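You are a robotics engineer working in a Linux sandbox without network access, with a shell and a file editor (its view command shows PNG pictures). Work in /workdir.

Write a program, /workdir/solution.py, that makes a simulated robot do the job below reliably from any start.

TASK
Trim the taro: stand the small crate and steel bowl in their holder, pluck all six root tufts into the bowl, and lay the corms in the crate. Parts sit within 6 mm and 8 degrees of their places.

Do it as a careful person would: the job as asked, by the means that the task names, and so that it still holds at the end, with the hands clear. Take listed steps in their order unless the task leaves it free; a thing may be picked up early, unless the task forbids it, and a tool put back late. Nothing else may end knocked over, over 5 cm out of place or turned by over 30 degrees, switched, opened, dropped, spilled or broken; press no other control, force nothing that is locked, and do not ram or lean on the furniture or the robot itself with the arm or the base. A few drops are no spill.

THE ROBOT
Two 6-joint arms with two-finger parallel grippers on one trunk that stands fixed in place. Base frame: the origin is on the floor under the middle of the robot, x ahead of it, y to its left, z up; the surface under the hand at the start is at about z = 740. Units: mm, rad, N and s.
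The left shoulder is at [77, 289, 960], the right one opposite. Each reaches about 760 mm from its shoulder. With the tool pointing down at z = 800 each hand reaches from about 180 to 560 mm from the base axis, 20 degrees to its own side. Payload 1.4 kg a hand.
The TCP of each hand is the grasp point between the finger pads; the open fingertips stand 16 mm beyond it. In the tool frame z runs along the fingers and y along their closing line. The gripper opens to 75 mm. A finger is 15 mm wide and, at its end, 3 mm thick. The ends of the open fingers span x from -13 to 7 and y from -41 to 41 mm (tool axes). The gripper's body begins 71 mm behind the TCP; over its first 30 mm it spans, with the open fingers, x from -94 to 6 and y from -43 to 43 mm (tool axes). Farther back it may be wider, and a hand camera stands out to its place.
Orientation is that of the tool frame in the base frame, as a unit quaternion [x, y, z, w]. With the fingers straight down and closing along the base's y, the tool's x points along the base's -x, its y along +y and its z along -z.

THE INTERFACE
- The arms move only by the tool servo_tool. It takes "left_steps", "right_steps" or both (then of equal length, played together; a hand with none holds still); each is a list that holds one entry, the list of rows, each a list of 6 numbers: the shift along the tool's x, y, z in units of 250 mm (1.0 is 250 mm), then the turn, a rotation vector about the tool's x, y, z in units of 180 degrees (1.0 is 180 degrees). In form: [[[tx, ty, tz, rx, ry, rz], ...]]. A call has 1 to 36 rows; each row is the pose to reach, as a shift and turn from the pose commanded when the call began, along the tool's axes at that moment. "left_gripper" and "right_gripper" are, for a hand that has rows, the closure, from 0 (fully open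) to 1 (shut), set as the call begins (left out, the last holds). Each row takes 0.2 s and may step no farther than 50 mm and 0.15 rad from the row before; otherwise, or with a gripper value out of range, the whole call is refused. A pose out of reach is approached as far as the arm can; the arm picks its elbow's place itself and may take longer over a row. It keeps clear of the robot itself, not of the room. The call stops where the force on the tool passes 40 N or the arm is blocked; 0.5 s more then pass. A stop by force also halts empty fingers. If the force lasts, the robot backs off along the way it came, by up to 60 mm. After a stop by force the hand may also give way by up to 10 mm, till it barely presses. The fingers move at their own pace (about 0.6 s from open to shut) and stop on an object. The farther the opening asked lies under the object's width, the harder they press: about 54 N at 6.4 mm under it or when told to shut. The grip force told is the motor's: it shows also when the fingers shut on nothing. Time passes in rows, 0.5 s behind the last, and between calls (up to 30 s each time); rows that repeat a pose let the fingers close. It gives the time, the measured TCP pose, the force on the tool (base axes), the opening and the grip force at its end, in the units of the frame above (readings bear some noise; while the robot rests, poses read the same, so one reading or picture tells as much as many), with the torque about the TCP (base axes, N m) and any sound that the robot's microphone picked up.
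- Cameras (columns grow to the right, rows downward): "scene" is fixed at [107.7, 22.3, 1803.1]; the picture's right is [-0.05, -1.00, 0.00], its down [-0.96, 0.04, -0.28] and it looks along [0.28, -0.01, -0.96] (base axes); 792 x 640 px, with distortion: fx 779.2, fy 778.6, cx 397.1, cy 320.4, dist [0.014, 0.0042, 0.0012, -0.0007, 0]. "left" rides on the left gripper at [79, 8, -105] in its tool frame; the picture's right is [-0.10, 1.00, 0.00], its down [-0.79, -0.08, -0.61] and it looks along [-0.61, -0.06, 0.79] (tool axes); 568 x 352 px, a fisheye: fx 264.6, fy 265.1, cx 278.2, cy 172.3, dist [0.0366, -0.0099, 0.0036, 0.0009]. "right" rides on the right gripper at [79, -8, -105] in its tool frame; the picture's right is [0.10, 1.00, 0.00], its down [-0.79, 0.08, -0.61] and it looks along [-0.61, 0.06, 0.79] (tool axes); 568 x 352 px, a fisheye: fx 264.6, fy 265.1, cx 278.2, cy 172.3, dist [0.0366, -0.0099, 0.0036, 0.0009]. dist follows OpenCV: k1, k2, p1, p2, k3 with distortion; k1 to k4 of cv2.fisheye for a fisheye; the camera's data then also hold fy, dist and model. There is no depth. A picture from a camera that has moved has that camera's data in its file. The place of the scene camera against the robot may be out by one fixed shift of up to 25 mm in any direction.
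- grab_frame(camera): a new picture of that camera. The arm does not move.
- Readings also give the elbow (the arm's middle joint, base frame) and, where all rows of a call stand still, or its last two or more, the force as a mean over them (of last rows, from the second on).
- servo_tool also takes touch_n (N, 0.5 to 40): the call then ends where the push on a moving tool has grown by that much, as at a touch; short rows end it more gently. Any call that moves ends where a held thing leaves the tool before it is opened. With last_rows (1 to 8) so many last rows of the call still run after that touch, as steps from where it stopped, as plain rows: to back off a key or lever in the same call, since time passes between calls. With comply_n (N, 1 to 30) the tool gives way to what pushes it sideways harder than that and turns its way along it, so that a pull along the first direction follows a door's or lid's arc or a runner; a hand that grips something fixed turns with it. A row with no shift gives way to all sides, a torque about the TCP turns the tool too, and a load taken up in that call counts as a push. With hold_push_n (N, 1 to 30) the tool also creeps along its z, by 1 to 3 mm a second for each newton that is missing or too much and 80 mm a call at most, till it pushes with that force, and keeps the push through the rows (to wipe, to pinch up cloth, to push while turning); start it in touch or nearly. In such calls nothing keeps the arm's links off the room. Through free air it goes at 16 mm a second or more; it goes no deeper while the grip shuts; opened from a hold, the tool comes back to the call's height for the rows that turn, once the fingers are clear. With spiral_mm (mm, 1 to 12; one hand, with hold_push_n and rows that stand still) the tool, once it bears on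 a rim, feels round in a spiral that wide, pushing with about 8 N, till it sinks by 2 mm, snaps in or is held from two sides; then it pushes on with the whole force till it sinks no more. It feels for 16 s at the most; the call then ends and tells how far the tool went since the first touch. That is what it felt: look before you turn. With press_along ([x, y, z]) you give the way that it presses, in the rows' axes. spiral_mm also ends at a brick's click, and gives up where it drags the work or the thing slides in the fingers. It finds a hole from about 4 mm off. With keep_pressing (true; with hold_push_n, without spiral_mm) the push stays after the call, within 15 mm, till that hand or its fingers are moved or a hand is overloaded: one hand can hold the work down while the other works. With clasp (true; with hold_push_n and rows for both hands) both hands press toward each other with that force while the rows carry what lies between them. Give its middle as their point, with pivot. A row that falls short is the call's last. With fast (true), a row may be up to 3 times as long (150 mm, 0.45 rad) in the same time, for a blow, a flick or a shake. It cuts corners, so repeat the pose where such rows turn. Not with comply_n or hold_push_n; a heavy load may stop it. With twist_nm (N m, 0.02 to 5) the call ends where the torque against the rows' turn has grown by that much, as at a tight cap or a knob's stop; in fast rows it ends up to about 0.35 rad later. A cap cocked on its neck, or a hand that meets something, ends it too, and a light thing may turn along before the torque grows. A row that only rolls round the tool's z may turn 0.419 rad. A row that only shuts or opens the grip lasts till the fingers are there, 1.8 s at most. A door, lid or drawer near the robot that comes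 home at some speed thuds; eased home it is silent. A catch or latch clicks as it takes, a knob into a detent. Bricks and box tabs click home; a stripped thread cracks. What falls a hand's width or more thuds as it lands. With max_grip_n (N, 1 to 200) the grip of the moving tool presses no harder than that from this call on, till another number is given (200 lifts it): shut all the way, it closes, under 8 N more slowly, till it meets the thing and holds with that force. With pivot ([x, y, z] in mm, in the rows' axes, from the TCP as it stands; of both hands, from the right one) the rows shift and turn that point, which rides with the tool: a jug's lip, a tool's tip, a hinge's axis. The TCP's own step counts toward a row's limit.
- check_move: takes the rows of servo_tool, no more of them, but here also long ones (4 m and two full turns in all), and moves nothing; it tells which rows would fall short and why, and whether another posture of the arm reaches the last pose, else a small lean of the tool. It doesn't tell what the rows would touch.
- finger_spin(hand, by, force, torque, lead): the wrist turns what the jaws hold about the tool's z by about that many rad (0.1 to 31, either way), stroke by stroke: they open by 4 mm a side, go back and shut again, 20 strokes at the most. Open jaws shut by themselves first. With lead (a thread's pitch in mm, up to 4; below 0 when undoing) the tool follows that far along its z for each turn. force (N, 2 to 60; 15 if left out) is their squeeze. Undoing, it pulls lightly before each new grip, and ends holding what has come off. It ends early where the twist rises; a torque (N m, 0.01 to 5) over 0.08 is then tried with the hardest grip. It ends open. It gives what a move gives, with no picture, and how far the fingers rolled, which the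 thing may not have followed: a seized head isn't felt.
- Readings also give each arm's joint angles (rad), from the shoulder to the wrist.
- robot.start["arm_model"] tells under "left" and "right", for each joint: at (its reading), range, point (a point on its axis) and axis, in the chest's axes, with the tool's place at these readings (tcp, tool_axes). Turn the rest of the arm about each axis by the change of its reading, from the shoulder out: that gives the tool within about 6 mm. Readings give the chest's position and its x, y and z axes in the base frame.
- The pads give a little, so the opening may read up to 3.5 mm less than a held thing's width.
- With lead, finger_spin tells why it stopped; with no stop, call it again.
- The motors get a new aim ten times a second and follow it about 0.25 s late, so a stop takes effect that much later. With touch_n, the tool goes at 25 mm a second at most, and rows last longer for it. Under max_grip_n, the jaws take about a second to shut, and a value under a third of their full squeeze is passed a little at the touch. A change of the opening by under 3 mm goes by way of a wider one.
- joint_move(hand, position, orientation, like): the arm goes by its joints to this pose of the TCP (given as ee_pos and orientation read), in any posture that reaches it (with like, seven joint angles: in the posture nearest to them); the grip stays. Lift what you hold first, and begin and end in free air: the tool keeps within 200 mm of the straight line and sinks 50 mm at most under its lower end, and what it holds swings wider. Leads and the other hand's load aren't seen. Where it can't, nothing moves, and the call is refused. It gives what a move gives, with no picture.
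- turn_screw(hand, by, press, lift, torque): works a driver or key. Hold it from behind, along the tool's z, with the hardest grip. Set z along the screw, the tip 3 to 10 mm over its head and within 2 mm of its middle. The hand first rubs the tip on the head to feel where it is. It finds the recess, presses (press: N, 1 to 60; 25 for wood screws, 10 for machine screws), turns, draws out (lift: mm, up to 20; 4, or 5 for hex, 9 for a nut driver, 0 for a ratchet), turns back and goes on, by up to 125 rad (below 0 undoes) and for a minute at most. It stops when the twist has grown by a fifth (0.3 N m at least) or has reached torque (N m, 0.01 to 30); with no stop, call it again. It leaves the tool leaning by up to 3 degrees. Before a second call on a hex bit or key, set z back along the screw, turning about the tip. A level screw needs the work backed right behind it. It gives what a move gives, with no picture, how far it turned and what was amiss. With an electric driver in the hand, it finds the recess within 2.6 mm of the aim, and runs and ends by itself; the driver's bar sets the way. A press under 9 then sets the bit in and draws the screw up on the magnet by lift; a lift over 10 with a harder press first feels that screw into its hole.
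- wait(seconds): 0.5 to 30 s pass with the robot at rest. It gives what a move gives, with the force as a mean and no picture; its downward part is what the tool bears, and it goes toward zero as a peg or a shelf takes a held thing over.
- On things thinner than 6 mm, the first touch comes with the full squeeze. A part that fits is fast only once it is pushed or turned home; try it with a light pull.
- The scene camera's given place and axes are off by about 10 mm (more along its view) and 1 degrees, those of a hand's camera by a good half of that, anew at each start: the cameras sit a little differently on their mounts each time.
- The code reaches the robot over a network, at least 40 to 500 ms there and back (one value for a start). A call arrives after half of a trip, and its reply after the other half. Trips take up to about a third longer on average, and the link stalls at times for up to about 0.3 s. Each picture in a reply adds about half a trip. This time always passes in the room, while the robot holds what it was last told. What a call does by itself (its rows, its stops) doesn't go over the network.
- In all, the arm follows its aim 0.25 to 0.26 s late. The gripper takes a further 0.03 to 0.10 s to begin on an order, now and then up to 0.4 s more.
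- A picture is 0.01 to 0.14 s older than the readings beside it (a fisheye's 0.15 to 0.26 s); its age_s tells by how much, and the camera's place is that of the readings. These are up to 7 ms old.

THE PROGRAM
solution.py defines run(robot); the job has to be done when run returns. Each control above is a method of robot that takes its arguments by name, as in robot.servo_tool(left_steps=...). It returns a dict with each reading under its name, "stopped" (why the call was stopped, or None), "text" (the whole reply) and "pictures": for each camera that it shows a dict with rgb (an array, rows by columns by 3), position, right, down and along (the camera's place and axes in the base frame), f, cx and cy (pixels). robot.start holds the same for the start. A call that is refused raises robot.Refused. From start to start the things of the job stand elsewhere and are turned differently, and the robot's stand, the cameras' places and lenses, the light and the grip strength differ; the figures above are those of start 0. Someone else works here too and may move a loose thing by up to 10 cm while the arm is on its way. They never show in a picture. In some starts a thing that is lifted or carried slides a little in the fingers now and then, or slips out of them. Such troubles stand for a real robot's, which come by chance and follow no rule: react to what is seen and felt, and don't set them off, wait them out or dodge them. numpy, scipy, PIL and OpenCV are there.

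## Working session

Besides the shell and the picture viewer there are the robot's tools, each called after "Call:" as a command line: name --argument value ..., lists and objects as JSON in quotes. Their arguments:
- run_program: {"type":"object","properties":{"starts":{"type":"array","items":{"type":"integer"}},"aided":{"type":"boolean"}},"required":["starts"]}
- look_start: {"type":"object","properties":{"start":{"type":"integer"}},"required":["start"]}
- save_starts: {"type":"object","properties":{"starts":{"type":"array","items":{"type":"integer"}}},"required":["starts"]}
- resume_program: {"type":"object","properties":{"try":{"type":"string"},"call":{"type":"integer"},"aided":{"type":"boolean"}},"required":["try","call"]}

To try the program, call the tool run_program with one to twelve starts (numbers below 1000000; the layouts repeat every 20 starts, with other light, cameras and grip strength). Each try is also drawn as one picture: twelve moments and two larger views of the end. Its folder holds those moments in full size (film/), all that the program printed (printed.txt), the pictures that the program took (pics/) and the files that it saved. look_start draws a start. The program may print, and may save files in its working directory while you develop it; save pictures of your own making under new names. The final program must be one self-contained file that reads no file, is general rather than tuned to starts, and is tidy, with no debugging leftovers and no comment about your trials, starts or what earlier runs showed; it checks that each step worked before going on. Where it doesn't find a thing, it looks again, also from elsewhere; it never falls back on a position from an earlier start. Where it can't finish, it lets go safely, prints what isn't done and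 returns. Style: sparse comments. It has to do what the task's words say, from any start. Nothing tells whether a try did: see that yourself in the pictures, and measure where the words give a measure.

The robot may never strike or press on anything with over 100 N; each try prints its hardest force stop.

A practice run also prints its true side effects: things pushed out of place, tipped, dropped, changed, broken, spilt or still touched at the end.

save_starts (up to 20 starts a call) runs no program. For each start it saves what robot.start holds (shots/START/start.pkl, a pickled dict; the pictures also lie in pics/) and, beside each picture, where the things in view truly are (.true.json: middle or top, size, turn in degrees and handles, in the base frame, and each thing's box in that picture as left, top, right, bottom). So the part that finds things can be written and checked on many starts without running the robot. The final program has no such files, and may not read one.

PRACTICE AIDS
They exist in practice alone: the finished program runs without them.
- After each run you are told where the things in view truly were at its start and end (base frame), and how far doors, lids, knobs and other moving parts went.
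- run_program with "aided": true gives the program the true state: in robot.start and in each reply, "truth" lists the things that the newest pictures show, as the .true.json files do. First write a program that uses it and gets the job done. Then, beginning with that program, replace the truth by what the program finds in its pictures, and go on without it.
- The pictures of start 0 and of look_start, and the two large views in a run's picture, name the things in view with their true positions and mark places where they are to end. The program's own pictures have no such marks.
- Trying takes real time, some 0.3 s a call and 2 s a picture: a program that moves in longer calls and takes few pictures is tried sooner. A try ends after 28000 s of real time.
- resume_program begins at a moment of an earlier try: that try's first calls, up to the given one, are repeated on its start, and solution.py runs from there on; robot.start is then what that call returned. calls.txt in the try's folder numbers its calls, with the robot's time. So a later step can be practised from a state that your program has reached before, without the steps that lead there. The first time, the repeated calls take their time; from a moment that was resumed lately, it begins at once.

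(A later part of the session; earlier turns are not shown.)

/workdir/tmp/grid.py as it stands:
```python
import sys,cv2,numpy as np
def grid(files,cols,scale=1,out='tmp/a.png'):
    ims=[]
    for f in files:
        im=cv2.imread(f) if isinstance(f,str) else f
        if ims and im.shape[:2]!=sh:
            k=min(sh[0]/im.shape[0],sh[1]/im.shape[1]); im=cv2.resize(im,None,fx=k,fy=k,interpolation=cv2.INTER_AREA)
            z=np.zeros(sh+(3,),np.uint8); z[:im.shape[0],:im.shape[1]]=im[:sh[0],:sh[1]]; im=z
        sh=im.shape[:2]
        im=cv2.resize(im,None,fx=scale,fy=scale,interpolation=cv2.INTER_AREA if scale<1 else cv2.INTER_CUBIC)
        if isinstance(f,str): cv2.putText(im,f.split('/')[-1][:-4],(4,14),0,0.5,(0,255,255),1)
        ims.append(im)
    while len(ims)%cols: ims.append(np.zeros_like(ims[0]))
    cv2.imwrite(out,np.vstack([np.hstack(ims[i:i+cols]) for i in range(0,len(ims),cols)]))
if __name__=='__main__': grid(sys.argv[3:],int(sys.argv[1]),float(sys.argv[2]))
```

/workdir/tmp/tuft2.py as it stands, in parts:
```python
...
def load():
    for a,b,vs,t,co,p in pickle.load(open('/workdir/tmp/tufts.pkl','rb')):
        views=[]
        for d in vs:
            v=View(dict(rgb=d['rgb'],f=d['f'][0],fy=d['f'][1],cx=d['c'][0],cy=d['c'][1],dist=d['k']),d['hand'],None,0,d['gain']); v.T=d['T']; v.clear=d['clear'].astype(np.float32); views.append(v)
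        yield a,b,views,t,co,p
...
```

Call:
run_program --starts '[40,41,42,43,44,45,46,47]'

```text
start 40: the program ran to its end; ended at 998 s after 410 calls; force stops 0; side effects: none; picture: runs/014_start40/film.png
truly, at the start (base frame, mm): small crate middle [506.0, 299.0, 777.0], turned -102.0 degrees; steel bowl middle [521.0, -358.0, 771.0], turned 123.0 degrees; taro corm middle [332.0, 169.0, 761.0], turned -31.0 degrees; root tuft middle [337.0, 179.0, 796.0], turned -31.0 degrees; taro corm middle [327.0, 54.0, 760.0], turned 15.0 degrees; root tuft middle [329.0, 43.0, 791.0], turned 15.0 degrees; taro corm middle [350.0, -28.0, 759.0], turned 2.0 degrees; root tuft middle [349.0, -27.0, 793.0], turned 2.0 degrees; taro corm middle [349.0, -110.0, 758.0], turned 5.0 degrees; root tuft middle [343.0, -122.0, 786.0], turned 5.0 degrees; taro corm middle [305.0, -191.0, 760.0], turned -175.0 degrees; root tuft middle [308.0, -187.0, 794.0], turned -175.0 degrees; taro corm middle [340.0, -282.0, 759.0], turned 47.0 degrees; root tuft middle [329.0, -273.0, 789.0], turned 47.0 degrees
truly, at the end (base frame, mm): small crate middle [517.0, 7.0, 781.0], turned -90.0 degrees; steel bowl middle [519.0, -195.0, 775.0], turned 156.0 degrees; taro corm middle [496.0, 7.0, 771.0], turned -155.0 degrees; root tuft middle [539.0, -221.0, 760.0], turned -155.0 degrees; taro corm middle [490.0, 71.0, 769.0], turned 12.0 degrees; root tuft middle [528.0, -160.0, 760.0], turned -91.0 degrees; taro corm middle [491.0, -65.0, 769.0], turned 156.0 degrees; root tuft middle [556.0, -193.0, 761.0], turned 10.0 degrees; taro corm middle [546.0, 75.0, 768.0], turned -80.0 degrees; root tuft middle [506.0, -204.0, 760.0], turned -16.0 degrees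; taro corm middle [544.0, -68.0, 769.0], turned 124.0 degrees; root tuft middle [512.0, -181.0, 763.0], turned 142.0 degrees; taro corm middle [548.0, 3.0, 768.0], turned 117.0 degrees; root tuft middle [514.0, -231.0, 761.0], turned 9.0 degrees
Done.

start 41: the program ran to its end; ended at 1057 s after 402 calls; force stops 0; side effects: none; picture: runs/014_start41/film.png
truly, at the start (base frame, mm): small crate middle [526.0, 324.0, 777.0], turned 93.0 degrees; steel bowl middle [644.0, -346.0, 771.0], turned -33.0 degrees; taro corm middle [404.0, 132.0, 761.0], turned -3.0 degrees; root tuft middle [403.0, 143.0, 796.0], turned -3.0 degrees; taro corm middle [377.0, 54.0, 760.0], turned 15.0 degrees; root tuft middle [379.0, 43.0, 791.0], turned 15.0 degrees; taro corm middle [400.0, -28.0, 759.0], turned 2.0 degrees; root tuft middle [399.0, -27.0, 793.0], turned 2.0 degrees; taro corm middle [403.0, -161.0, 758.0], turned -61.0 degrees; root tuft middle [389.0, -161.0, 786.0], turned -61.0 degrees; taro corm middle [388.0, -414.0, 760.0], turned 40.0 degrees; root tuft middle [388.0, -420.0, 794.0], turned 40.0 degrees; taro corm middle [431.0, -320.0, 759.0], turned -3.0 degrees; root tuft middle [432.0, -306.0, 789.0], turned -3.0 degrees
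truly, at the end (base frame, mm): small crate middle [568.0, 7.0, 781.0], turned 90.0 degrees; steel bowl middle [569.0, -195.0, 775.0], turned -24.0 degrees; taro corm middle [598.0, -63.0, 769.0], turned 172.0 degrees; root tuft middle [532.0, -193.0, 761.0], turned -37.0 degrees; taro corm middle [538.0, -63.0, 769.0], turned 160.0 degrees; root tuft middle [594.0, -169.0, 760.0], turned -69.0 degrees; taro corm middle [618.0, 69.0, 768.0], turned 108.0 degrees; root tuft middle [606.0, -193.0, 761.0], turned 28.0 degrees; taro corm middle [600.0, 20.0, 768.0], turned -92.0 degrees; root tuft middle [578.0, -230.0, 760.0], turned -100.0 degrees; taro corm middle [533.0, 1.0, 769.0], turned -174.0 degrees; root tuft middle [581.0, -204.0, 762.0], turned 52.0 degrees; taro corm middle [544.0, 77.0, 768.0], turned -173.0 degrees; root tuft middle [558.0, -164.0, 761.0], turned 116.0 degrees
Done.

start 42: the program ran to its end; ended at 1004 s after 399 calls; force stops 0; side effects: none; picture: runs/014_start42/film.png
truly, at the start (base frame, mm): small crate middle [545.0, 363.0, 777.0], turned -12.0 degrees; steel bowl middle [480.0, -404.0, 771.0], turned 130.0 degrees; taro corm middle [320.0, 213.0, 761.0], turned -30.0 degrees; root tuft middle [324.0, 223.0, 796.0], turned -30.0 degrees; taro corm middle [327.0, 104.0, 760.0], turned 15.0 degrees; root tuft middle [329.0, 93.0, 791.0], turned 15.0 degrees; taro corm middle [350.0, 22.0, 759.0], turned 2.0 degrees; root tuft middle [349.0, 23.0, 793.0], turned 2.0 degrees; taro corm middle [391.0, -65.0, 758.0], turned -10.0 degrees; root tuft middle [382.0, -76.0, 786.0], turned -10.0 degrees; taro corm middle [339.0, -136.0, 760.0], turned -4.0 degrees; root tuft middle [335.0, -140.0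, 794.0], turned -4.0 degrees; taro corm middle [366.0, -230.0, 759.0], turned 6.0 degrees; root tuft middle [365.0, -215.0, 789.0], turned 6.0 degrees
truly, at the end (base frame, mm): small crate middle [516.0, 57.0, 781.0], turned -90.0 degrees; steel bowl middle [518.0, -145.0, 775.0], turned 178.0 degrees; taro corm middle [489.0, 56.0, 769.0], turned 76.0 degrees; root tuft middle [482.0, -129.0, 764.0], turned -85.0 degrees; taro corm middle [542.0, -13.0, 769.0], turned -68.0 degrees; root tuft middle [537.0, -172.0, 760.0], turned -74.0 degrees; taro corm middle [493.0, 123.0, 769.0], turned -95.0 degrees; root tuft middle [551.0, -128.0, 761.0], turned 59.0 degrees; taro corm middle [559.0, 129.0, 768.0], turned 29.0 degrees; root tuft middle [521.0, -139.0, 760.0], turned -96.0 degrees; taro corm middle [485.0, -16.0, 769.0], turned -133.0 degrees; root tuft middle [496.0, -162.0, 760.0], turned 42.0 degrees; taro corm middle [545.0, 52.0, 768.0], turned 111.0 degrees; root tuft middle [518.0, -114.0, 761.0], turned 105.0 degrees
Done.

start 43: the program ran to its end; ended at 908 s after 397 calls; force stops 0; side effects: none; picture: runs/014_start43/film.png
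truly, at the start (base frame, mm): small crate middle [521.0, 341.0, 777.0], turned 100.0 degrees; steel bowl middle [466.0, -490.0, 771.0], turned 109.0 degrees; taro corm middle [329.0, 210.0, 761.0], turned -23.0 degrees; root tuft middle [332.0, 221.0, 796.0], turned -23.0 degrees; taro corm middle [277.0, 54.0, 760.0], turned 15.0 degrees; root tuft middle [279.0, 43.0, 791.0], turned 15.0 degrees; taro corm middle [300.0, -28.0, 759.0], turned 2.0 degrees; root tuft middle [299.0, -27.0, 793.0], turned 2.0 degrees; taro corm middle [333.0, -138.0, 758.0], turned 2.0 degrees; root tuft middle [326.0, -150.0, 786.0], turned 2.0 degrees; taro corm middle [380.0, -310.0, 760.0], turned 15.0 degrees; root tuft middle [378.0, -316.0, 794.0], turned 15.0 degrees; taro corm middle [278.0, -304.0, 759.0], turned 9.0 degrees; root tuft middle [275.0, -290.0, 789.0], turned 9.0 degrees
truly, at the end (base frame, mm): small crate middle [470.0, 7.0, 781.0], turned 90.0 degrees; steel bowl middle [470.0, -194.0, 775.0], turned 148.0 degrees; taro corm middle [440.0, 68.0, 769.0], turned 93.0 degrees; root tuft middle [482.0, -214.0, 760.0], turned -153.0 degrees; taro corm middle [504.0, -58.0, 769.0], turned 101.0 degrees; root tuft middle [506.0, -203.0, 760.0], turned -57.0 degrees; taro corm middle [442.0, -60.0, 769.0], turned 96.0 degrees; root tuft middle [476.0, -158.0, 761.0], turned 77.0 degrees; taro corm middle [448.0, 6.0, 768.0], turned 134.0 degrees; root tuft middle [451.0, -207.0, 760.0], turned 1.0 degrees; taro corm middle [499.0, 1.0, 769.0], turned 110.0 degrees; root tuft middle [501.0, -179.0, 760.0], turned 28.0 degrees; taro corm middle [500.0, 73.0, 768.0], turned 90.0 degrees; root tuft middle [453.0, -182.0, 760.0], turned 170.0 degrees
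Done.

start 44: the program ran to its end; ended at 1043 s after 399 calls; force stops 0; side effects: none; picture: runs/014_start44/film.png
truly, at the start (base frame, mm): small crate middle [657.0, 242.0, 777.0], turned -16.0 degrees; steel bowl middle [570.0, -384.0, 771.0], turned 79.0 degrees; taro corm middle [477.0, 135.0, 761.0], turned -17.0 degrees; root tuft middle [479.0, 145.0, 796.0], turned -17.0 degrees; taro corm middle [427.0, 4.0, 760.0], turned 15.0 degrees; root tuft middle [429.0, -7.0, 791.0], turned 15.0 degrees; taro corm middle [450.0, -78.0, 759.0], turned 2.0 degrees; root tuft middle [449.0, -77.0, 793.0], turned 2.0 degrees; taro corm middle [469.0, -165.0, 758.0], turned -19.0 degrees; root tuft middle [459.0, -174.0, 786.0], turned -19.0 degrees; taro corm middle [480.0, -241.0, 760.0], turned 4.0 degrees; root tuft middle [476.0, -246.0, 794.0], turned 4.0 degrees; taro corm middle [427.0, -359.0, 759.0], turned 37.0 degrees; root tuft middle [419.0, -348.0, 789.0], turned 37.0 degrees
truly, at the end (base frame, mm): small crate middle [616.0, -40.0, 781.0], turned -90.0 degrees; steel bowl middle [620.0, -244.0, 775.0], turned 98.0 degrees; taro corm middle [579.0, -90.0, 769.0], turned -177.0 degrees; root tuft middle [605.0, -248.0, 760.0], turned -43.0 degrees; taro corm middle [582.0, -34.0, 769.0], turned 9.0 degrees; root tuft middle [645.0, -264.0, 760.0], turned -2.0 degrees; taro corm middle [652.0, -92.0, 768.0], turned -122.0 degrees; root tuft middle [623.0, -222.0, 761.0], turned 54.0 degrees; taro corm middle [586.0, 23.0, 768.0], turned 22.0 degrees; root tuft middle [620.0, -268.0, 760.0], turned 73.0 degrees; taro corm middle [645.0, -42.0, 769.0], turned -165.0 degrees; root tuft middle [651.0, -226.0,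 760.0], turned -14.0 degrees; taro corm middle [653.0, 12.0, 768.0], turned 132.0 degrees; root tuft middle [598.0, -217.0, 760.0], turned -18.0 degrees
Done.

start 45: the program ran to its end; ended at 991 s after 405 calls; force stops 0; side effects: none; picture: runs/014_start45/film.png
truly, at the start (base frame, mm): small crate middle [523.0, 374.0, 777.0], turned -19.0 degrees; steel bowl middle [612.0, -462.0, 771.0], turned -48.0 degrees; taro corm middle [410.0, 151.0, 761.0], turned -20.0 degrees; root tuft middle [413.0, 161.0, 796.0], turned -20.0 degrees; taro corm middle [427.0, 54.0, 760.0], turned 15.0 degrees; root tuft middle [429.0, 43.0, 791.0], turned 15.0 degrees; taro corm middle [450.0, -28.0, 759.0], turned 2.0 degrees; root tuft middle [449.0, -27.0, 793.0], turned 2.0 degrees; taro corm middle [413.0, -101.0, 758.0], turned -13.0 degrees; root tuft middle [404.0, -111.0, 786.0], turned -13.0 degrees; taro corm middle [396.0, -189.0, 760.0], turned 79.0 degrees; root tuft middle [399.0, -194.0, 794.0], turned 79.0 degrees; taro corm middle [421.0, -273.0, 759.0], turned 4.0 degrees; root tuft middle [420.0, -258.0, 789.0], turned 4.0 degrees
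truly, at the end (base frame, mm): small crate middle [617.0, 12.0, 781.0], turned -90.0 degrees; steel bowl middle [620.0, -196.0, 775.0], turned -23.0 degrees; taro corm middle [589.0, 12.0, 769.0], turned -177.0 degrees; taro corm middle [588.0, 73.0, 769.0], turned -170.0 degrees; root tuft middle [606.0, -171.0, 760.0], turned -7.0 degrees; taro corm middle [588.0, -61.0, 769.0], turned 160.0 degrees; root tuft middle [655.0, -191.0, 761.0], turned -4.0 degrees; taro corm middle [654.0, 76.0, 768.0], turned -80.0 degrees; root tuft middle [621.0, -209.0, 760.0], turned -8.0 degrees; taro corm middle [653.0, 8.0, 769.0], turned 176.0 degrees; root tuft middle [631.0, -184.0, 759.0], turned -39.0 degrees; taro corm middle [651.0, -47.0, 768.0], turned -122.0 degrees
Done.

start 46: the program ran to its end; ended at 994 s after 410 calls; force stops 0; side effects: none; picture: runs/014_start46/film.png
truly, at the start (base frame, mm): small crate middle [503.0, 250.0, 777.0], turned 114.0 degrees; steel bowl middle [532.0, -476.0, 771.0], turned 113.0 degrees; taro corm middle [390.0, 65.0, 761.0], turned -3.0 degrees; root tuft middle [389.0, 76.0, 796.0], turned -3.0 degrees; taro corm middle [327.0, -46.0, 760.0], turned 15.0 degrees; root tuft middle [329.0, -57.0, 791.0], turned 15.0 degrees; taro corm middle [350.0, -128.0, 759.0], turned 2.0 degrees; root tuft middle [349.0, -127.0, 793.0], turned 2.0 degrees; taro corm middle [309.0, -235.0, 758.0], turned -34.0 degrees; root tuft middle [296.0, -241.0, 786.0], turned -34.0 degrees; taro corm middle [406.0, -287.0, 761.0], turned -7.0 degrees; root tuft middle [401.0, -291.0, 794.0], turned -7.0 degrees; taro corm middle [334.0, -378.0, 759.0], turned -13.0 degrees; root tuft middle [337.0, -364.0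, 789.0], turned -13.0 degrees; leaflet middle [728.0, -149.0, 873.0], turned -85.0 degrees
truly, at the end (base frame, mm): small crate middle [518.0, -93.0, 781.0], turned 90.0 degrees; steel bowl middle [519.0, -295.0, 775.0], turned 135.0 degrees; taro corm middle [549.0, -27.0, 769.0], turned -111.0 degrees; root tuft middle [484.0, -297.0, 761.0], turned -49.0 degrees; taro corm middle [483.0, -93.0, 769.0], turned 70.0 degrees; root tuft middle [553.0, -290.0, 760.0], turned 5.0 degrees; taro corm middle [486.0, -21.0, 768.0], turned -65.0 degrees; root tuft middle [526.0, -259.0, 761.0], turned 108.0 degrees; taro corm middle [482.0, -157.0, 768.0], turned -29.0 degrees; root tuft middle [509.0, -308.0, 760.0], turned -156.0 degrees; taro corm middle [546.0, -88.0, 770.0], turned 103.0 degrees; root tuft middle [536.0, -319.0, 760.0], turned -60.0 degrees; taro corm middle [551.0, -160.0, 768.0], turned 106.0 degrees; root tuft middle [497.0, -270.0, 760.0], turned 96.0 degrees
Done.

start 47: the program ran to its end; ended at 1120 s after 440 calls; force stops 0; side effects: none; picture: runs/014_start47/film.png
truly, at the start (base frame, mm): small crate middle [522.0, 288.0, 777.0], turned -137.0 degrees; steel bowl middle [536.0, -518.0, 771.0], turned 172.0 degrees; taro corm middle [432.0, 96.0, 761.0], turned -24.0 degrees; root tuft middle [435.0, 107.0, 796.0], turned -24.0 degrees; taro corm middle [377.0, 4.0, 760.0], turned 15.0 degrees; root tuft middle [379.0, -7.0, 791.0], turned 15.0 degrees; taro corm middle [400.0, -78.0, 759.0], turned 2.0 degrees; root tuft middle [399.0, -77.0, 793.0], turned 2.0 degrees; taro corm middle [368.0, -163.0, 758.0], turned -25.0 degrees; root tuft middle [356.0, -170.0, 786.0], turned -25.0 degrees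; taro corm middle [593.0, -357.0, 760.0], turned -54.0 degrees; root tuft middle [587.0, -356.0, 794.0], turned -54.0 degrees; taro corm middle [484.0, -350.0, 759.0], turned 28.0 degrees; root tuft middle [477.0, -338.0, 789.0], turned 28.0 degrees
truly, at the end (base frame, mm): small crate middle [568.0, -43.0, 781.0], turned 90.0 degrees; steel bowl middle [569.0, -246.0, 775.0], turned -118.0 degrees; taro corm middle [540.0, -107.0, 770.0], turned 171.0 degrees; root tuft middle [567.0, -225.0, 760.0], turned -129.0 degrees; taro corm middle [538.0, -39.0, 769.0], turned 31.0 degrees; root tuft middle [600.0, -266.0, 760.0], turned -44.0 degrees; taro corm middle [603.0, -112.0, 769.0], turned 105.0 degrees; root tuft middle [574.0, -280.0, 760.0], turned 41.0 degrees; taro corm middle [604.0, 12.0, 768.0], turned 59.0 degrees; root tuft middle [555.0, -259.0, 760.0], turned -11.0 degrees; taro corm middle [601.0, -37.0, 769.0], turned -135.0 degrees; root tuft middle [531.0, -240.0, 761.0], turned 151.0 degrees; taro corm middle [534.0, 26.0, 768.0], turned -180.0 degrees; root tuft middle [594.0, -230.0, 761.0], turned 41.0 degrees
Done.
```

```bash
cd /workdir; cat > tmp/sb.sh <<'E'
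for d in runs/$1_*; do echo -n "${d#runs/}: "; grep -E "SETBACK|FAULT drop|anew|Trace|thud" $d/dev.txt | cut -c1-100 | sed 's/SETBACK//; s/ slipped from.*/ slipped/' | tr '\n' ';' | sed 's/\[\([0-9]*\) [0-9]*s\]/\1/g; s/  */ /g'; echo; done
E
bash tmp/sb.sh 014; cat > tmp/last.py <<'E'
import sys,glob,os,cv2,numpy as np
sys.path.insert(0,'/workdir/tmp')
from grid import grid
ims=[]
for d in sorted(glob.glob('/workdir/runs/%s_*'%sys.argv[1]),key=lambda d:int(d.split('start')[1])):
    fs=sorted((f for f in glob.glob(d+'/pics/*.png') if 'scene' not in f),key=lambda f:int(os.path.basename(f).split('_')[0]))
    for f in fs[-2:]:
        im=cv2.imread(f)[:230,130:440].copy(); cv2.putText(im,d.split('start')[1],(4,18),0,.7,(0,255,255),2); ims.append(im)
grid(ims,4,1.25)
E
python tmp/last.py 014
```

```text
014_start40: 
014_start41: 
014_start42: 
014_start43: 
014_start44: 
014_start45: 
014_start46: 
014_start47: 79 the bowl is not where it was;
```

View /workdir/tmp/a.png

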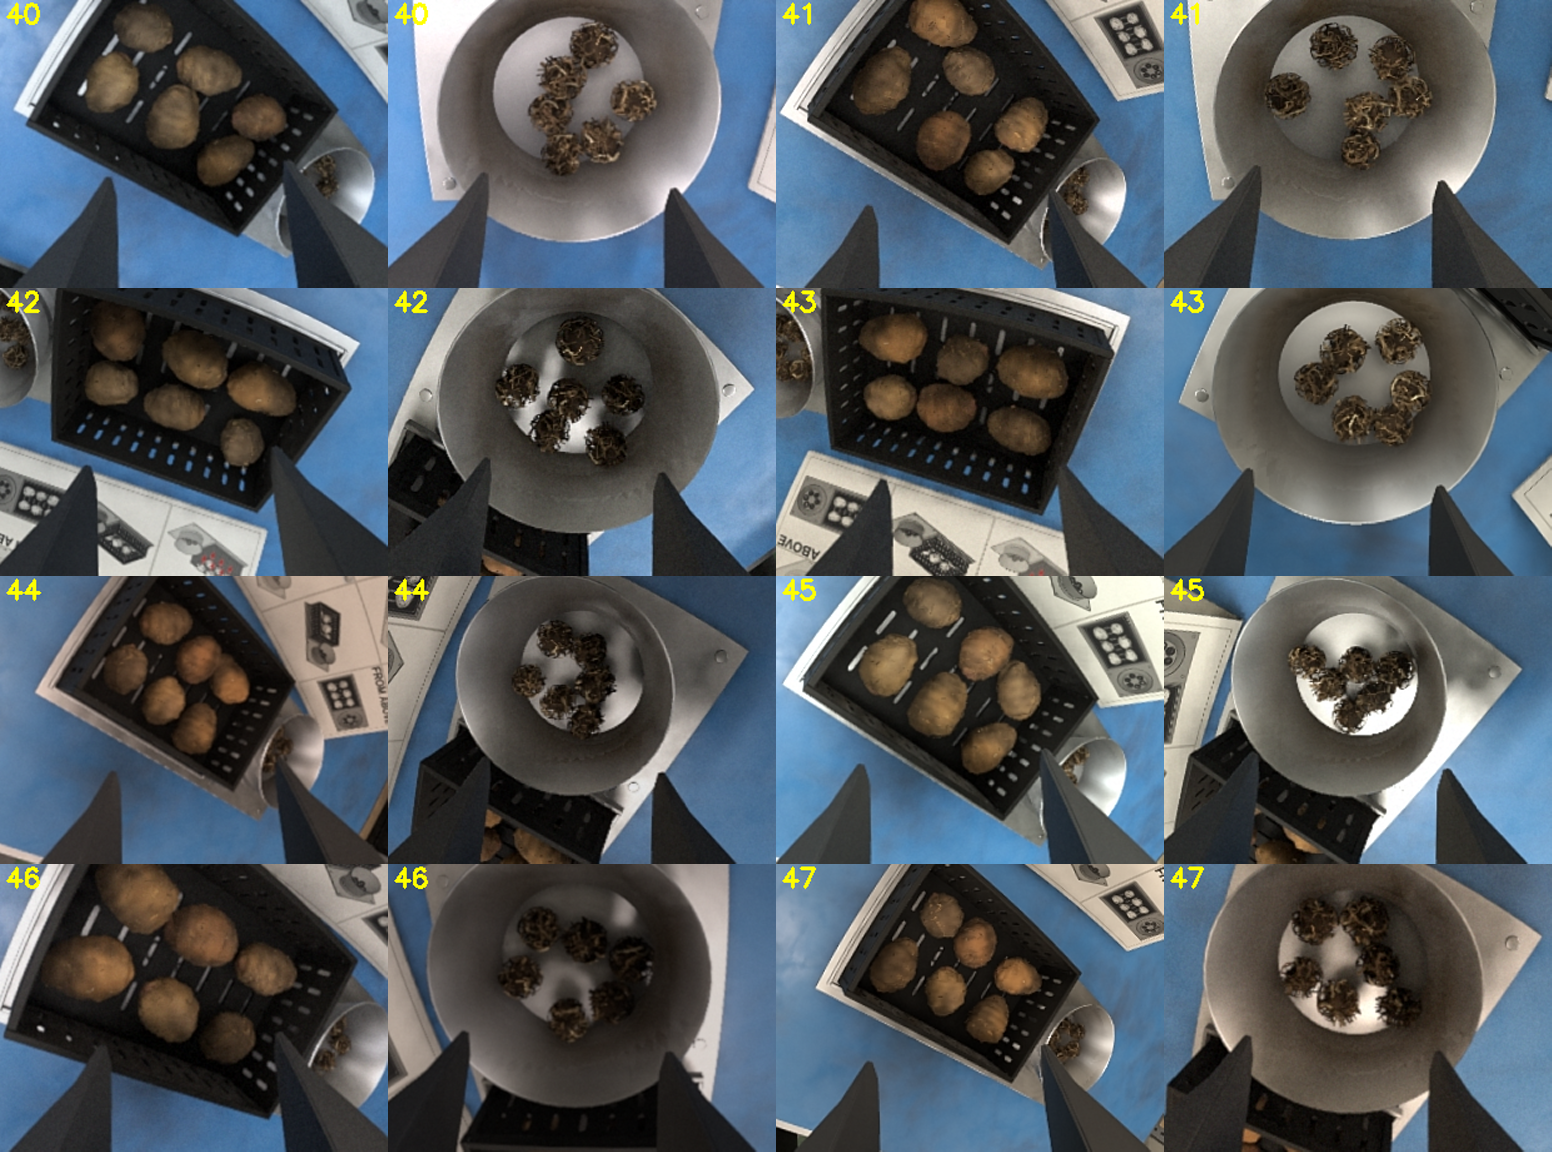

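View /workdir/start0/pics/000_scene.png

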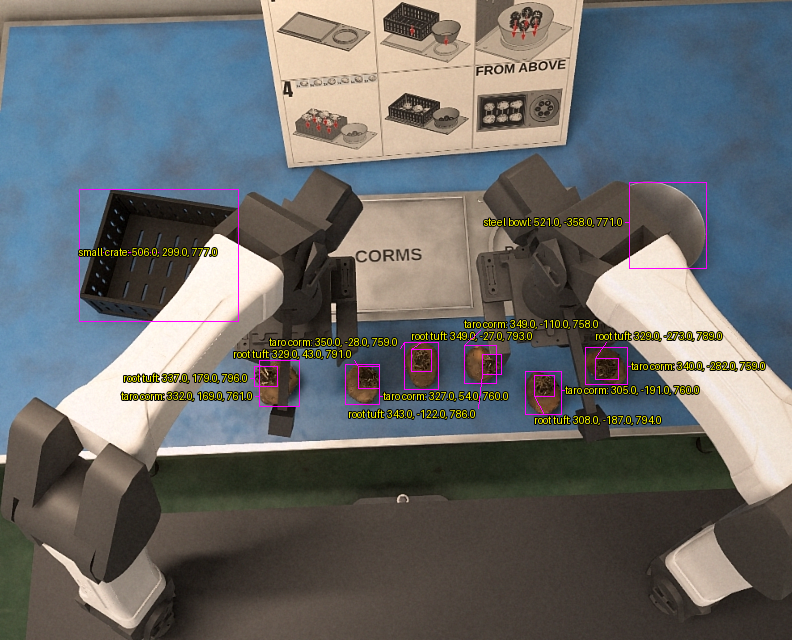

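```bash
cd /workdir; cp -r src src_014; ls start0 start0/pics; python - <<'E'
import json,glob
for f in glob.glob('/workdir/shots/0/pics/*scene*.true.json'):
    d=json.load(open(f)); d=d if isinstance(d,list) else d.get('things',d)
    print({tuple(t.keys()) for t in d}); print([t['name'] for t in d])
E
python - <<'E'
import cv2,glob,os,sys
sys.path.insert(0,'/workdir/tmp')
from grid import grid
fs=sorted(glob.glob('/workdir/runs/014_start44/film/*'))
print(fs[:3])
E
```

```text
start0:
pics

start0/pics:
000_left.json
000_left.png
000_right.json
000_right.png
000_scene.json
000_scene.png
{('name', 'centre', 'size', 'yaw', 'tilt', 'foot_top_z', 'box')}
['small crate', 'steel bowl', 'taro corm', 'root tuft', 'taro corm', 'root tuft', 'taro corm', 'root tuft', 'taro corm', 'root tuft', 'taro corm', 'root tuft', 'taro corm', 'root tuft']
['/workdir/runs/014_start44/film/00_0s.png', '/workdir/runs/014_start44/film/01_27s.png', '/workdir/runs/014_start44/film/02_67s.png']
```

Call:
run_program --starts '[48,49,50,51,52,53,54,55]'

```text
start 48: the program ran to its end; ended at 1345 s after 541 calls; force stops 0; side effects: none; picture: runs/015_start48/film.png
truly, at the start (base frame, mm): small crate middle [585.0, 366.0, 777.0], turned 47.0 degrees; steel bowl middle [753.0, -477.0, 771.0], turned 50.0 degrees; taro corm middle [519.0, 164.0, 761.0], turned 27.0 degrees; root tuft middle [513.0, 173.0, 796.0], turned 27.0 degrees; taro corm middle [427.0, 54.0, 760.0], turned 15.0 degrees; root tuft middle [429.0, 43.0, 791.0], turned 15.0 degrees; taro corm middle [450.0, -28.0, 759.0], turned 2.0 degrees; root tuft middle [449.0, -27.0, 793.0], turned 2.0 degrees; taro corm middle [454.0, -218.0, 758.0], turned -8.0 degrees; root tuft middle [446.0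, -229.0, 786.0], turned -8.0 degrees; taro corm middle [536.0, -338.0, 760.0], turned -108.0 degrees; root tuft middle [533.0, -333.0, 794.0], turned -108.0 degrees; taro corm middle [433.0, -315.0, 759.0], turned 19.0 degrees; root tuft middle [428.0, -302.0, 789.0], turned 19.0 degrees
truly, at the end (base frame, mm): small crate middle [618.0, 11.0, 781.0], turned -91.0 degrees; steel bowl middle [619.0, -196.0, 775.0], turned 13.0 degrees; taro corm middle [584.0, 73.0, 771.0], turned 5.0 degrees; root tuft middle [601.0, -229.0, 761.0], turned 42.0 degrees; taro corm middle [587.0, -60.0, 769.0], turned 158.0 degrees; root tuft middle [611.0, -189.0, 760.0], turned 13.0 degrees; taro corm middle [639.0, -36.0, 768.0], turned -32.0 degrees; root tuft middle [649.0, -207.0, 761.0], turned 50.0 degrees; taro corm middle [650.0, 21.0, 768.0], turned -90.0 degrees; root tuft middle [591.0, -206.0, 759.0], turned -70.0 degrees; taro corm middle [592.0, 8.0, 769.0], turned -173.0 degrees; root tuft middle [638.0, -170.0, 760.0], turned 28.0 degrees; taro corm middle [654.0, 78.0, 768.0], turned 119.0 degrees; root tuft middle [638.0, -230.0, 761.0], turned -73.0 degrees
Done.

start 49: the program ran to its end; ended at 1014 s after 454 calls; force stops 0; side effects: none; picture: runs/015_start49/film.png
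truly, at the start (base frame, mm): small crate middle [368.0, 500.0, 777.0], turned -67.0 degrees; steel bowl middle [360.0, -319.0, 771.0], turned -170.0 degrees; taro corm middle [206.0, 259.0, 761.0], turned -12.0 degrees; root tuft middle [207.0, 270.0, 796.0], turned -12.0 degrees; taro corm middle [227.0, 154.0, 760.0], turned 15.0 degrees; root tuft middle [229.0, 143.0, 791.0], turned 15.0 degrees; taro corm middle [250.0, 72.0, 759.0], turned 2.0 degrees; root tuft middle [249.0, 73.0, 793.0], turned 2.0 degrees; taro corm middle [281.0, -48.0, 758.0], turned -4.0 degrees; root tuft middle [273.0, -60.0, 786.0], turned -4.0 degrees; taro corm middle [204.0, -325.0, 760.0], turned -179.0 degrees; root tuft middle [208.0, -321.0, 794.0], turned -179.0 degrees; taro corm middle [231.0, -162.0, 759.0], turned 15.0 degrees; root tuft middle [227.0, -148.0, 789.0], turned 15.0 degrees; leaflet middle [656.0, 122.0, 873.0], turned -98.0 degrees
truly, at the end (base frame, mm): small crate middle [419.0, 107.0, 781.0], turned -90.0 degrees; steel bowl middle [419.0, -95.0, 775.0], turned -158.0 degrees; taro corm middle [445.0, 108.0, 769.0], turned -88.0 degrees; root tuft middle [421.0, -108.0, 764.0], turned 68.0 degrees; taro corm middle [451.0, 176.0, 769.0], turned -81.0 degrees; root tuft middle [381.0, -96.0, 761.0], turned 48.0 degrees; taro corm middle [388.0, 179.0, 768.0], turned -105.0 degrees; root tuft middle [406.0, -64.0, 761.0], turned 113.0 degrees; taro corm middle [380.0, 107.0, 768.0], turned 38.0 degrees; root tuft middle [451.0, -76.0, 760.0], turned 7.0 degrees; taro corm middle [455.0, 50.0, 769.0], turned -110.0 degrees; root tuft middle [394.0, -121.0, 759.0], turned -56.0 degrees; taro corm middle [390.0, 43.0, 769.0], turned 75.0 degrees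; root tuft middle [447.0, -106.0, 760.0], turned 162.0 degrees
Done.

start 50: the program ran to its end; ended at 1034 s after 394 calls; force stops 0; side effects: none; picture: runs/015_start50/film.png
truly, at the start (base frame, mm): small crate middle [657.0, 372.0, 777.0], turned -84.0 degrees; steel bowl middle [627.0, -356.0, 771.0], turned -158.0 degrees; taro corm middle [519.0, 198.0, 761.0], turned -15.0 degrees; root tuft middle [520.0, 209.0, 796.0], turned -15.0 degrees; taro corm middle [427.0, 54.0, 760.0], turned 15.0 degrees; root tuft middle [429.0, 43.0, 791.0], turned 15.0 degrees; taro corm middle [450.0, -28.0, 759.0], turned 2.0 degrees; root tuft middle [449.0, -27.0, 793.0], turned 2.0 degrees; taro corm middle [491.0, -109.0, 758.0], turned -9.0 degrees; root tuft middle [482.0, -119.0, 786.0], turned -9.0 degrees; taro corm middle [437.0, -396.0, 760.0], turned 148.0 degrees; root tuft middle [442.0, -394.0, 794.0], turned 148.0 degrees; taro corm middle [435.0, -225.0, 759.0], turned 45.0 degrees; root tuft middle [424.0, -215.0, 789.0], turned 45.0 degrees
truly, at the end (base frame, mm): small crate middle [618.0, 12.0, 781.0], turned -90.0 degrees; steel bowl middle [619.0, -195.0, 775.0], turned -147.0 degrees; taro corm middle [652.0, -59.0, 769.0], turned 177.0 degrees; root tuft middle [615.0, -158.0, 761.0], turned -53.0 degrees; taro corm middle [586.0, 7.0, 769.0], turned -29.0 degrees; root tuft middle [630.0, -185.0, 760.0], turned -87.0 degrees; taro corm middle [586.0, 65.0, 768.0], turned 5.0 degrees; root tuft middle [657.0, -189.0, 761.0], turned -6.0 degrees; taro corm middle [656.0, 69.0, 768.0], turned -60.0 degrees; root tuft middle [618.0, -215.0, 760.0], turned 42.0 degrees; taro corm middle [591.0, -61.0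, 769.0], turned -174.0 degrees; root tuft middle [641.0, -209.0, 762.0], turned 154.0 degrees; taro corm middle [650.0, 13.0, 768.0], turned -25.0 degrees; root tuft middle [603.0, -194.0, 761.0], turned 22.0 degrees
Done.

start 51: the program ran to its end; ended at 1047 s after 440 calls; force stops 0; side effects: none; picture: runs/015_start51/film.png
truly, at the start (base frame, mm): small crate middle [380.0, 252.0, 777.0], turned -103.0 degrees; steel bowl middle [526.0, -451.0, 771.0], turned 137.0 degrees; taro corm middle [384.0, 76.0, 761.0], turned 0.0 degrees; root tuft middle [383.0, 87.0, 796.0], turned 0.0 degrees; taro corm middle [277.0, -46.0, 760.0], turned 15.0 degrees; root tuft middle [279.0, -57.0, 791.0], turned 15.0 degrees; taro corm middle [300.0, -128.0, 759.0], turned 2.0 degrees; root tuft middle [299.0, -127.0, 793.0], turned 2.0 degrees; taro corm middle [283.0, -205.0, 758.0], turned -32.0 degrees; root tuft middle [271.0, -211.0, 786.0], turned -32.0 degrees; taro corm middle [254.0, -284.0, 760.0], turned 0.0 degrees; root tuft middle [250.0, -288.0, 794.0], turned 0.0 degrees; taro corm middle [347.0, -375.0, 759.0], turned -12.0 degrees; root tuft middle [350.0, -361.0, 789.0], turned -12.0 degrees; leaflet middle [710.0, -89.0, 873.0], turned -103.0 degrees
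truly, at the end (base frame, mm): small crate middle [468.0, -93.0, 781.0], turned -90.0 degrees; steel bowl middle [470.0, -296.0, 775.0], turned 161.0 degrees; taro corm middle [435.0, -20.0, 770.0], turned -167.0 degrees; root tuft middle [436.0, -297.0, 761.0], turned -14.0 degrees; taro corm middle [501.0, -156.0, 769.0], turned -89.0 degrees; root tuft middle [503.0, -310.0, 760.0], turned -55.0 degrees; taro corm middle [436.0, -166.0, 769.0], turned 66.0 degrees; root tuft middle [485.0, -267.0, 761.0], turned 56.0 degrees; taro corm middle [504.0, -29.0, 768.0], turned -76.0 degrees; root tuft middle [473.0, -320.0, 760.0], turned 55.0 degrees; taro corm middle [439.0, -92.0, 769.0], turned -13.0 degrees; root tuft middle [472.0, -291.0, 759.0], turned -153.0 degrees; taro corm middle [500.0, -94.0, 768.0], turned 113.0 degrees; root tuft middle [448.0, -270.0, 761.0], turned -69.0 degrees
Done.

start 52: the program ran to its end; ended at 1097 s after 409 calls; force stops 0; side effects: none; picture: runs/015_start52/film.png
truly, at the start (base frame, mm): small crate middle [481.0, 358.0, 777.0], turned 42.0 degrees; steel bowl middle [432.0, -458.0, 771.0], turned 22.0 degrees; taro corm middle [500.0, 162.0, 761.0], turned 24.0 degrees; root tuft middle [494.0, 172.0, 796.0], turned 24.0 degrees; taro corm middle [377.0, 54.0, 760.0], turned 15.0 degrees; root tuft middle [379.0, 43.0, 791.0], turned 15.0 degrees; taro corm middle [400.0, -28.0, 759.0], turned 2.0 degrees; root tuft middle [399.0, -27.0, 793.0], turned 2.0 degrees; taro corm middle [403.0, -119.0, 758.0], turned -48.0 degrees; root tuft middle [389.0, -122.0, 786.0], turned -48.0 degrees; taro corm middle [541.0, -292.0, 760.0], turned 136.0 degrees; root tuft middle [547.0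, -292.0, 794.0], turned 136.0 degrees; taro corm middle [435.0, -308.0, 759.0], turned 0.0 degrees; root tuft middle [435.0, -294.0, 789.0], turned 0.0 degrees
truly, at the end (base frame, mm): small crate middle [566.0, 7.0, 781.0], turned -90.0 degrees; steel bowl middle [569.0, -195.0, 775.0], turned 89.0 degrees; taro corm middle [602.0, 77.0, 771.0], turned -93.0 degrees; root tuft middle [561.0, -181.0, 760.0], turned 28.0 degrees; taro corm middle [538.0, 71.0, 769.0], turned -104.0 degrees; root tuft middle [588.0, -165.0, 760.0], turned 51.0 degrees; taro corm middle [544.0, 5.0, 769.0], turned 173.0 degrees; root tuft middle [600.0, -213.0, 761.0], turned -43.0 degrees; taro corm middle [542.0, -64.0, 769.0], turned -136.0 degrees; root tuft middle [552.0, -211.0, 759.0], turned -43.0 degrees; taro corm middle [601.0, -54.0, 769.0], turned 108.0 degrees; root tuft middle [578.0, -226.0, 760.0], turned 159.0 degrees; taro corm middle [596.0, 12.0, 768.0], turned 116.0 degrees; root tuft middle [605.0, -184.0, 761.0], turned 52.0 degrees
5 tufts are seen in the bowl

start 53: the program ran to its end; ended at 1028 s after 396 calls; force stops 0; side effects: none; picture: runs/015_start53/film.png
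truly, at the start (base frame, mm): small crate middle [487.0, 381.0, 777.0], turned 115.0 degrees; steel bowl middle [502.0, -532.0, 771.0], turned -103.0 degrees; taro corm middle [470.0, 156.0, 761.0], turned -4.0 degrees; root tuft middle [469.0, 167.0, 796.0], turned -4.0 degrees; taro corm middle [327.0, 54.0, 760.0], turned 15.0 degrees; root tuft middle [329.0, 43.0, 791.0], turned 15.0 degrees; taro corm middle [350.0, -28.0, 759.0], turned 2.0 degrees; root tuft middle [349.0, -27.0, 793.0], turned 2.0 degrees; taro corm middle [402.0, -215.0, 758.0], turned 0.0 degrees; root tuft middle [395.0, -227.0, 786.0], turned 0.0 degrees; taro corm middle [510.0, -326.0, 760.0], turned 21.0 degrees; root tuft middle [508.0, -331.0, 794.0], turned 21.0 degrees; taro corm middle [322.0, -305.0, 759.0], turned 17.0 degrees; root tuft middle [318.0, -291.0, 789.0], turned 17.0 degrees
truly, at the end (base frame, mm): small crate middle [520.0, 8.0, 781.0], turned 90.0 degrees; steel bowl middle [519.0, -196.0, 775.0], turned -63.0 degrees; taro corm middle [499.0, 75.0, 771.0], turned -177.0 degrees; root tuft middle [507.0, -209.0, 760.0], turned -72.0 degrees; taro corm middle [494.0, -61.0, 769.0], turned -4.0 degrees; root tuft middle [528.0, -171.0, 760.0], turned -75.0 degrees; taro corm middle [483.0, 9.0, 768.0], turned -19.0 degrees; root tuft middle [556.0, -190.0, 761.0], turned 20.0 degrees; taro corm middle [554.0, 69.0, 768.0], turned 50.0 degrees; root tuft middle [504.0, -185.0, 760.0], turned -60.0 degrees; taro corm middle [549.0, 8.0, 769.0], turned -80.0 degrees; root tuft middle [523.0, -229.0, 760.0], turned -66.0 degrees; taro corm middle [554.0, -61.0, 768.0], turned 105.0 degrees; root tuft middle [551.0, -215.0, 762.0], turned -93.0 degrees
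Done.

start 54: the program ran to its end; ended at 989 s after 415 calls; force stops 0; side effects: none; picture: runs/015_start54/film.png
truly, at the start (base frame, mm): small crate middle [484.0, 322.0, 777.0], turned -167.0 degrees; steel bowl middle [554.0, -432.0, 771.0], turned -7.0 degrees; taro corm middle [473.0, 150.0, 761.0], turned -4.0 degrees; root tuft middle [473.0, 161.0, 796.0], turned -4.0 degrees; taro corm middle [377.0, 54.0, 760.0], turned 15.0 degrees; root tuft middle [379.0, 43.0, 791.0], turned 15.0 degrees; taro corm middle [400.0, -28.0, 759.0], turned 2.0 degrees; root tuft middle [399.0, -27.0, 793.0], turned 2.0 degrees; taro corm middle [350.0, -104.0, 758.0], turned -24.0 degrees; root tuft middle [339.0, -112.0, 786.0], turned -24.0 degrees; taro corm middle [503.0, -301.0, 760.0], turned 33.0 degrees; root tuft middle [503.0, -307.0, 794.0], turned 33.0 degrees; taro corm middle [396.0, -284.0, 759.0], turned 52.0 degrees; root tuft middle [385.0, -275.0, 789.0], turned 52.0 degrees
truly, at the end (base frame, mm): small crate middle [568.0, 7.0, 781.0], turned 90.0 degrees; steel bowl middle [569.0, -194.0, 775.0], turned 29.0 degrees; taro corm middle [610.0, -55.0, 771.0], turned 90.0 degrees; root tuft middle [578.0, -193.0, 761.0], turned 123.0 degrees; taro corm middle [548.0, 84.0, 769.0], turned -170.0 degrees; root tuft middle [596.0, -169.0, 760.0], turned -57.0 degrees; taro corm middle [541.0, -62.0, 769.0], turned 163.0 degrees; root tuft middle [607.0, -193.0, 761.0], turned 16.0 degrees; taro corm middle [543.0, 5.0, 769.0], turned 5.0 degrees; root tuft middle [553.0, -208.0, 759.0], turned -48.0 degrees; taro corm middle [603.0, 5.0, 769.0], turned 76.0 degrees; root tuft middle [595.0, -221.0, 761.0],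 turned -124.0 degrees; taro corm middle [605.0, 72.0, 768.0], turned 99.0 degrees; root tuft middle [556.0, -170.0, 761.0], turned -56.0 degrees
Done.

start 55: the program ran to its end; ended at 972 s after 396 calls; force stops 0; side effects: none; picture: runs/015_start55/film.png
truly, at the start (base frame, mm): small crate middle [449.0, 298.0, 777.0], turned 81.0 degrees; steel bowl middle [476.0, -452.0, 771.0], turned 99.0 degrees; taro corm middle [263.0, 157.0, 761.0], turned -5.0 degrees; root tuft middle [263.0, 168.0, 796.0], turned -5.0 degrees; taro corm middle [277.0, 54.0, 760.0], turned 15.0 degrees; root tuft middle [279.0, 43.0, 791.0], turned 15.0 degrees; taro corm middle [300.0, -28.0, 759.0], turned 2.0 degrees; root tuft middle [299.0, -27.0, 793.0], turned 2.0 degrees; taro corm middle [348.0, -166.0, 758.0], turned -33.0 degrees; root tuft middle [336.0, -172.0, 786.0], turned -33.0 degrees; taro corm middle [295.0, -402.0, 760.0], turned 63.0 degrees; root tuft middle [297.0, -408.0, 794.0], turned 63.0 degrees; taro corm middle [405.0, -296.0, 759.0], turned -1.0 degrees; root tuft middle [405.0, -281.0, 789.0], turned -1.0 degrees
truly, at the end (base frame, mm): small crate middle [470.0, 8.0, 781.0], turned 90.0 degrees; steel bowl middle [469.0, -196.0, 775.0], turned 138.0 degrees; taro corm middle [503.0, 74.0, 769.0], turned 84.0 degrees; root tuft middle [441.0, -218.0, 761.0], turned -23.0 degrees; taro corm middle [438.0, 71.0, 769.0], turned 104.0 degrees; root tuft middle [493.0, -212.0, 760.0], turned -49.0 degrees; taro corm middle [436.0, -64.0, 768.0], turned 84.0 degrees; root tuft middle [488.0, -163.0, 761.0], turned 86.0 degrees; taro corm middle [436.0, 12.0, 769.0], turned 97.0 degrees; root tuft middle [468.0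, -190.0, 760.0], turned -162.0 degrees; taro corm middle [498.0, 15.0, 769.0], turned -99.0 degrees; root tuft middle [465.0, -227.0, 760.0], turned -125.0 degrees; taro corm middle [500.0, -58.0, 768.0], turned -93.0 degrees; root tuft middle [454.0, -169.0, 761.0], turned 35.0 degrees
Done.
```

```bash
cd /workdir; bash tmp/sb.sh 015; grep "in bowl" runs/015_start52/dev.txt | tr '\n' ';'; echo; awk -F'[][ ]' '$2>=40 && $2<=260' runs/015_start48/dev.txt | grep -E "SEAT|SETBACK|grip|seated|hover|STOP" | cut -c1-150; python tmp/last.py 015
```

```text
015_start48: 49 the crate slipped;135 the bowl does not sit in its place;
015_start49: 225 no free pose to grip the tuft at;246 no free pose to grip the tuft at;
015_start50: 
015_start51: 147 something keeps the fingers from the corm;
015_start52: 
015_start53: 
015_start54: 
015_start55: 
[132 348s]   in bowl 1 after 0;[165 437s]   in bowl 2 after 1;[197 523s]   in bowl 3 after 2;[225 601s]   in bowl 4 after 3;[258 696s]   in bowl 5 after 4;[291 787s]   in bowl 6 after 5;
[40 94s] SEAT crate
[40 94s]   wall grip crate cost 3.6 True lean 46
[42 116s]   wall grip crate cost 3.6 True lean 46
[49 130s] STOP time: 130.2
[49 130s] SETBACK the crate slipped from the left hand
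[63 156s] SEAT crate
[63 156s]   wall grip crate cost 4.0 True lean 46
[65 162s]   wall grip crate cost 4.0 True lean 46
[77 188s]   hover share 0.57 change [-1.8   0.42 -2.15 -0.32 -0.15  0.21] off [-2.28 -0.51 -4.29 -0.58  0.07  0.25]
[95 229s]   seated? share 0.91 aside 2.6 raised 0.4 lean 0.6 askew 0.4
[95 229s] SEAT bowl
[95 229s]   wall grip bowl cost 2.8 True lean 49
[97 234s]   wall grip bowl cost 3.0 True lean 49
[113 268s]   hover share 0.71 change [ 2.68  6.    0.28 -1.1  -0.38  0.  ] off [ 2.08  6.39 -1.63 -0.98 -0.38 -0.  ]
[117 272s]   hover share 0.72 change [ 1.47  2.45 -0.07 -0.19 -0.1   0.  ] off [-0.38  1.79 -0.19 -0.32 -0.47 -0.45]
[135 314s]   seated? share 0.35 aside 13.7 raised 11.4 lean 7.9 askew 0.0
[135 314s] SETBACK the bowl does not sit in its place
[151 350s] SEAT bowl
[152 357s]   wall grip bowl cost 2.3 True lean 39
[154 363s]   wall grip bowl cost 2.5 True lean 29
[172 397s]   hover share 0.61 change [-0.37 -1.85 -2.18  1.16  1.69  0.  ] off [ 0.65 -0.57  1.11  1.15  1.15  0.11]
[190 443s]   seated? share 0.78 aside 0.7 raised 0.2 lean 0.7 askew 0.0
```

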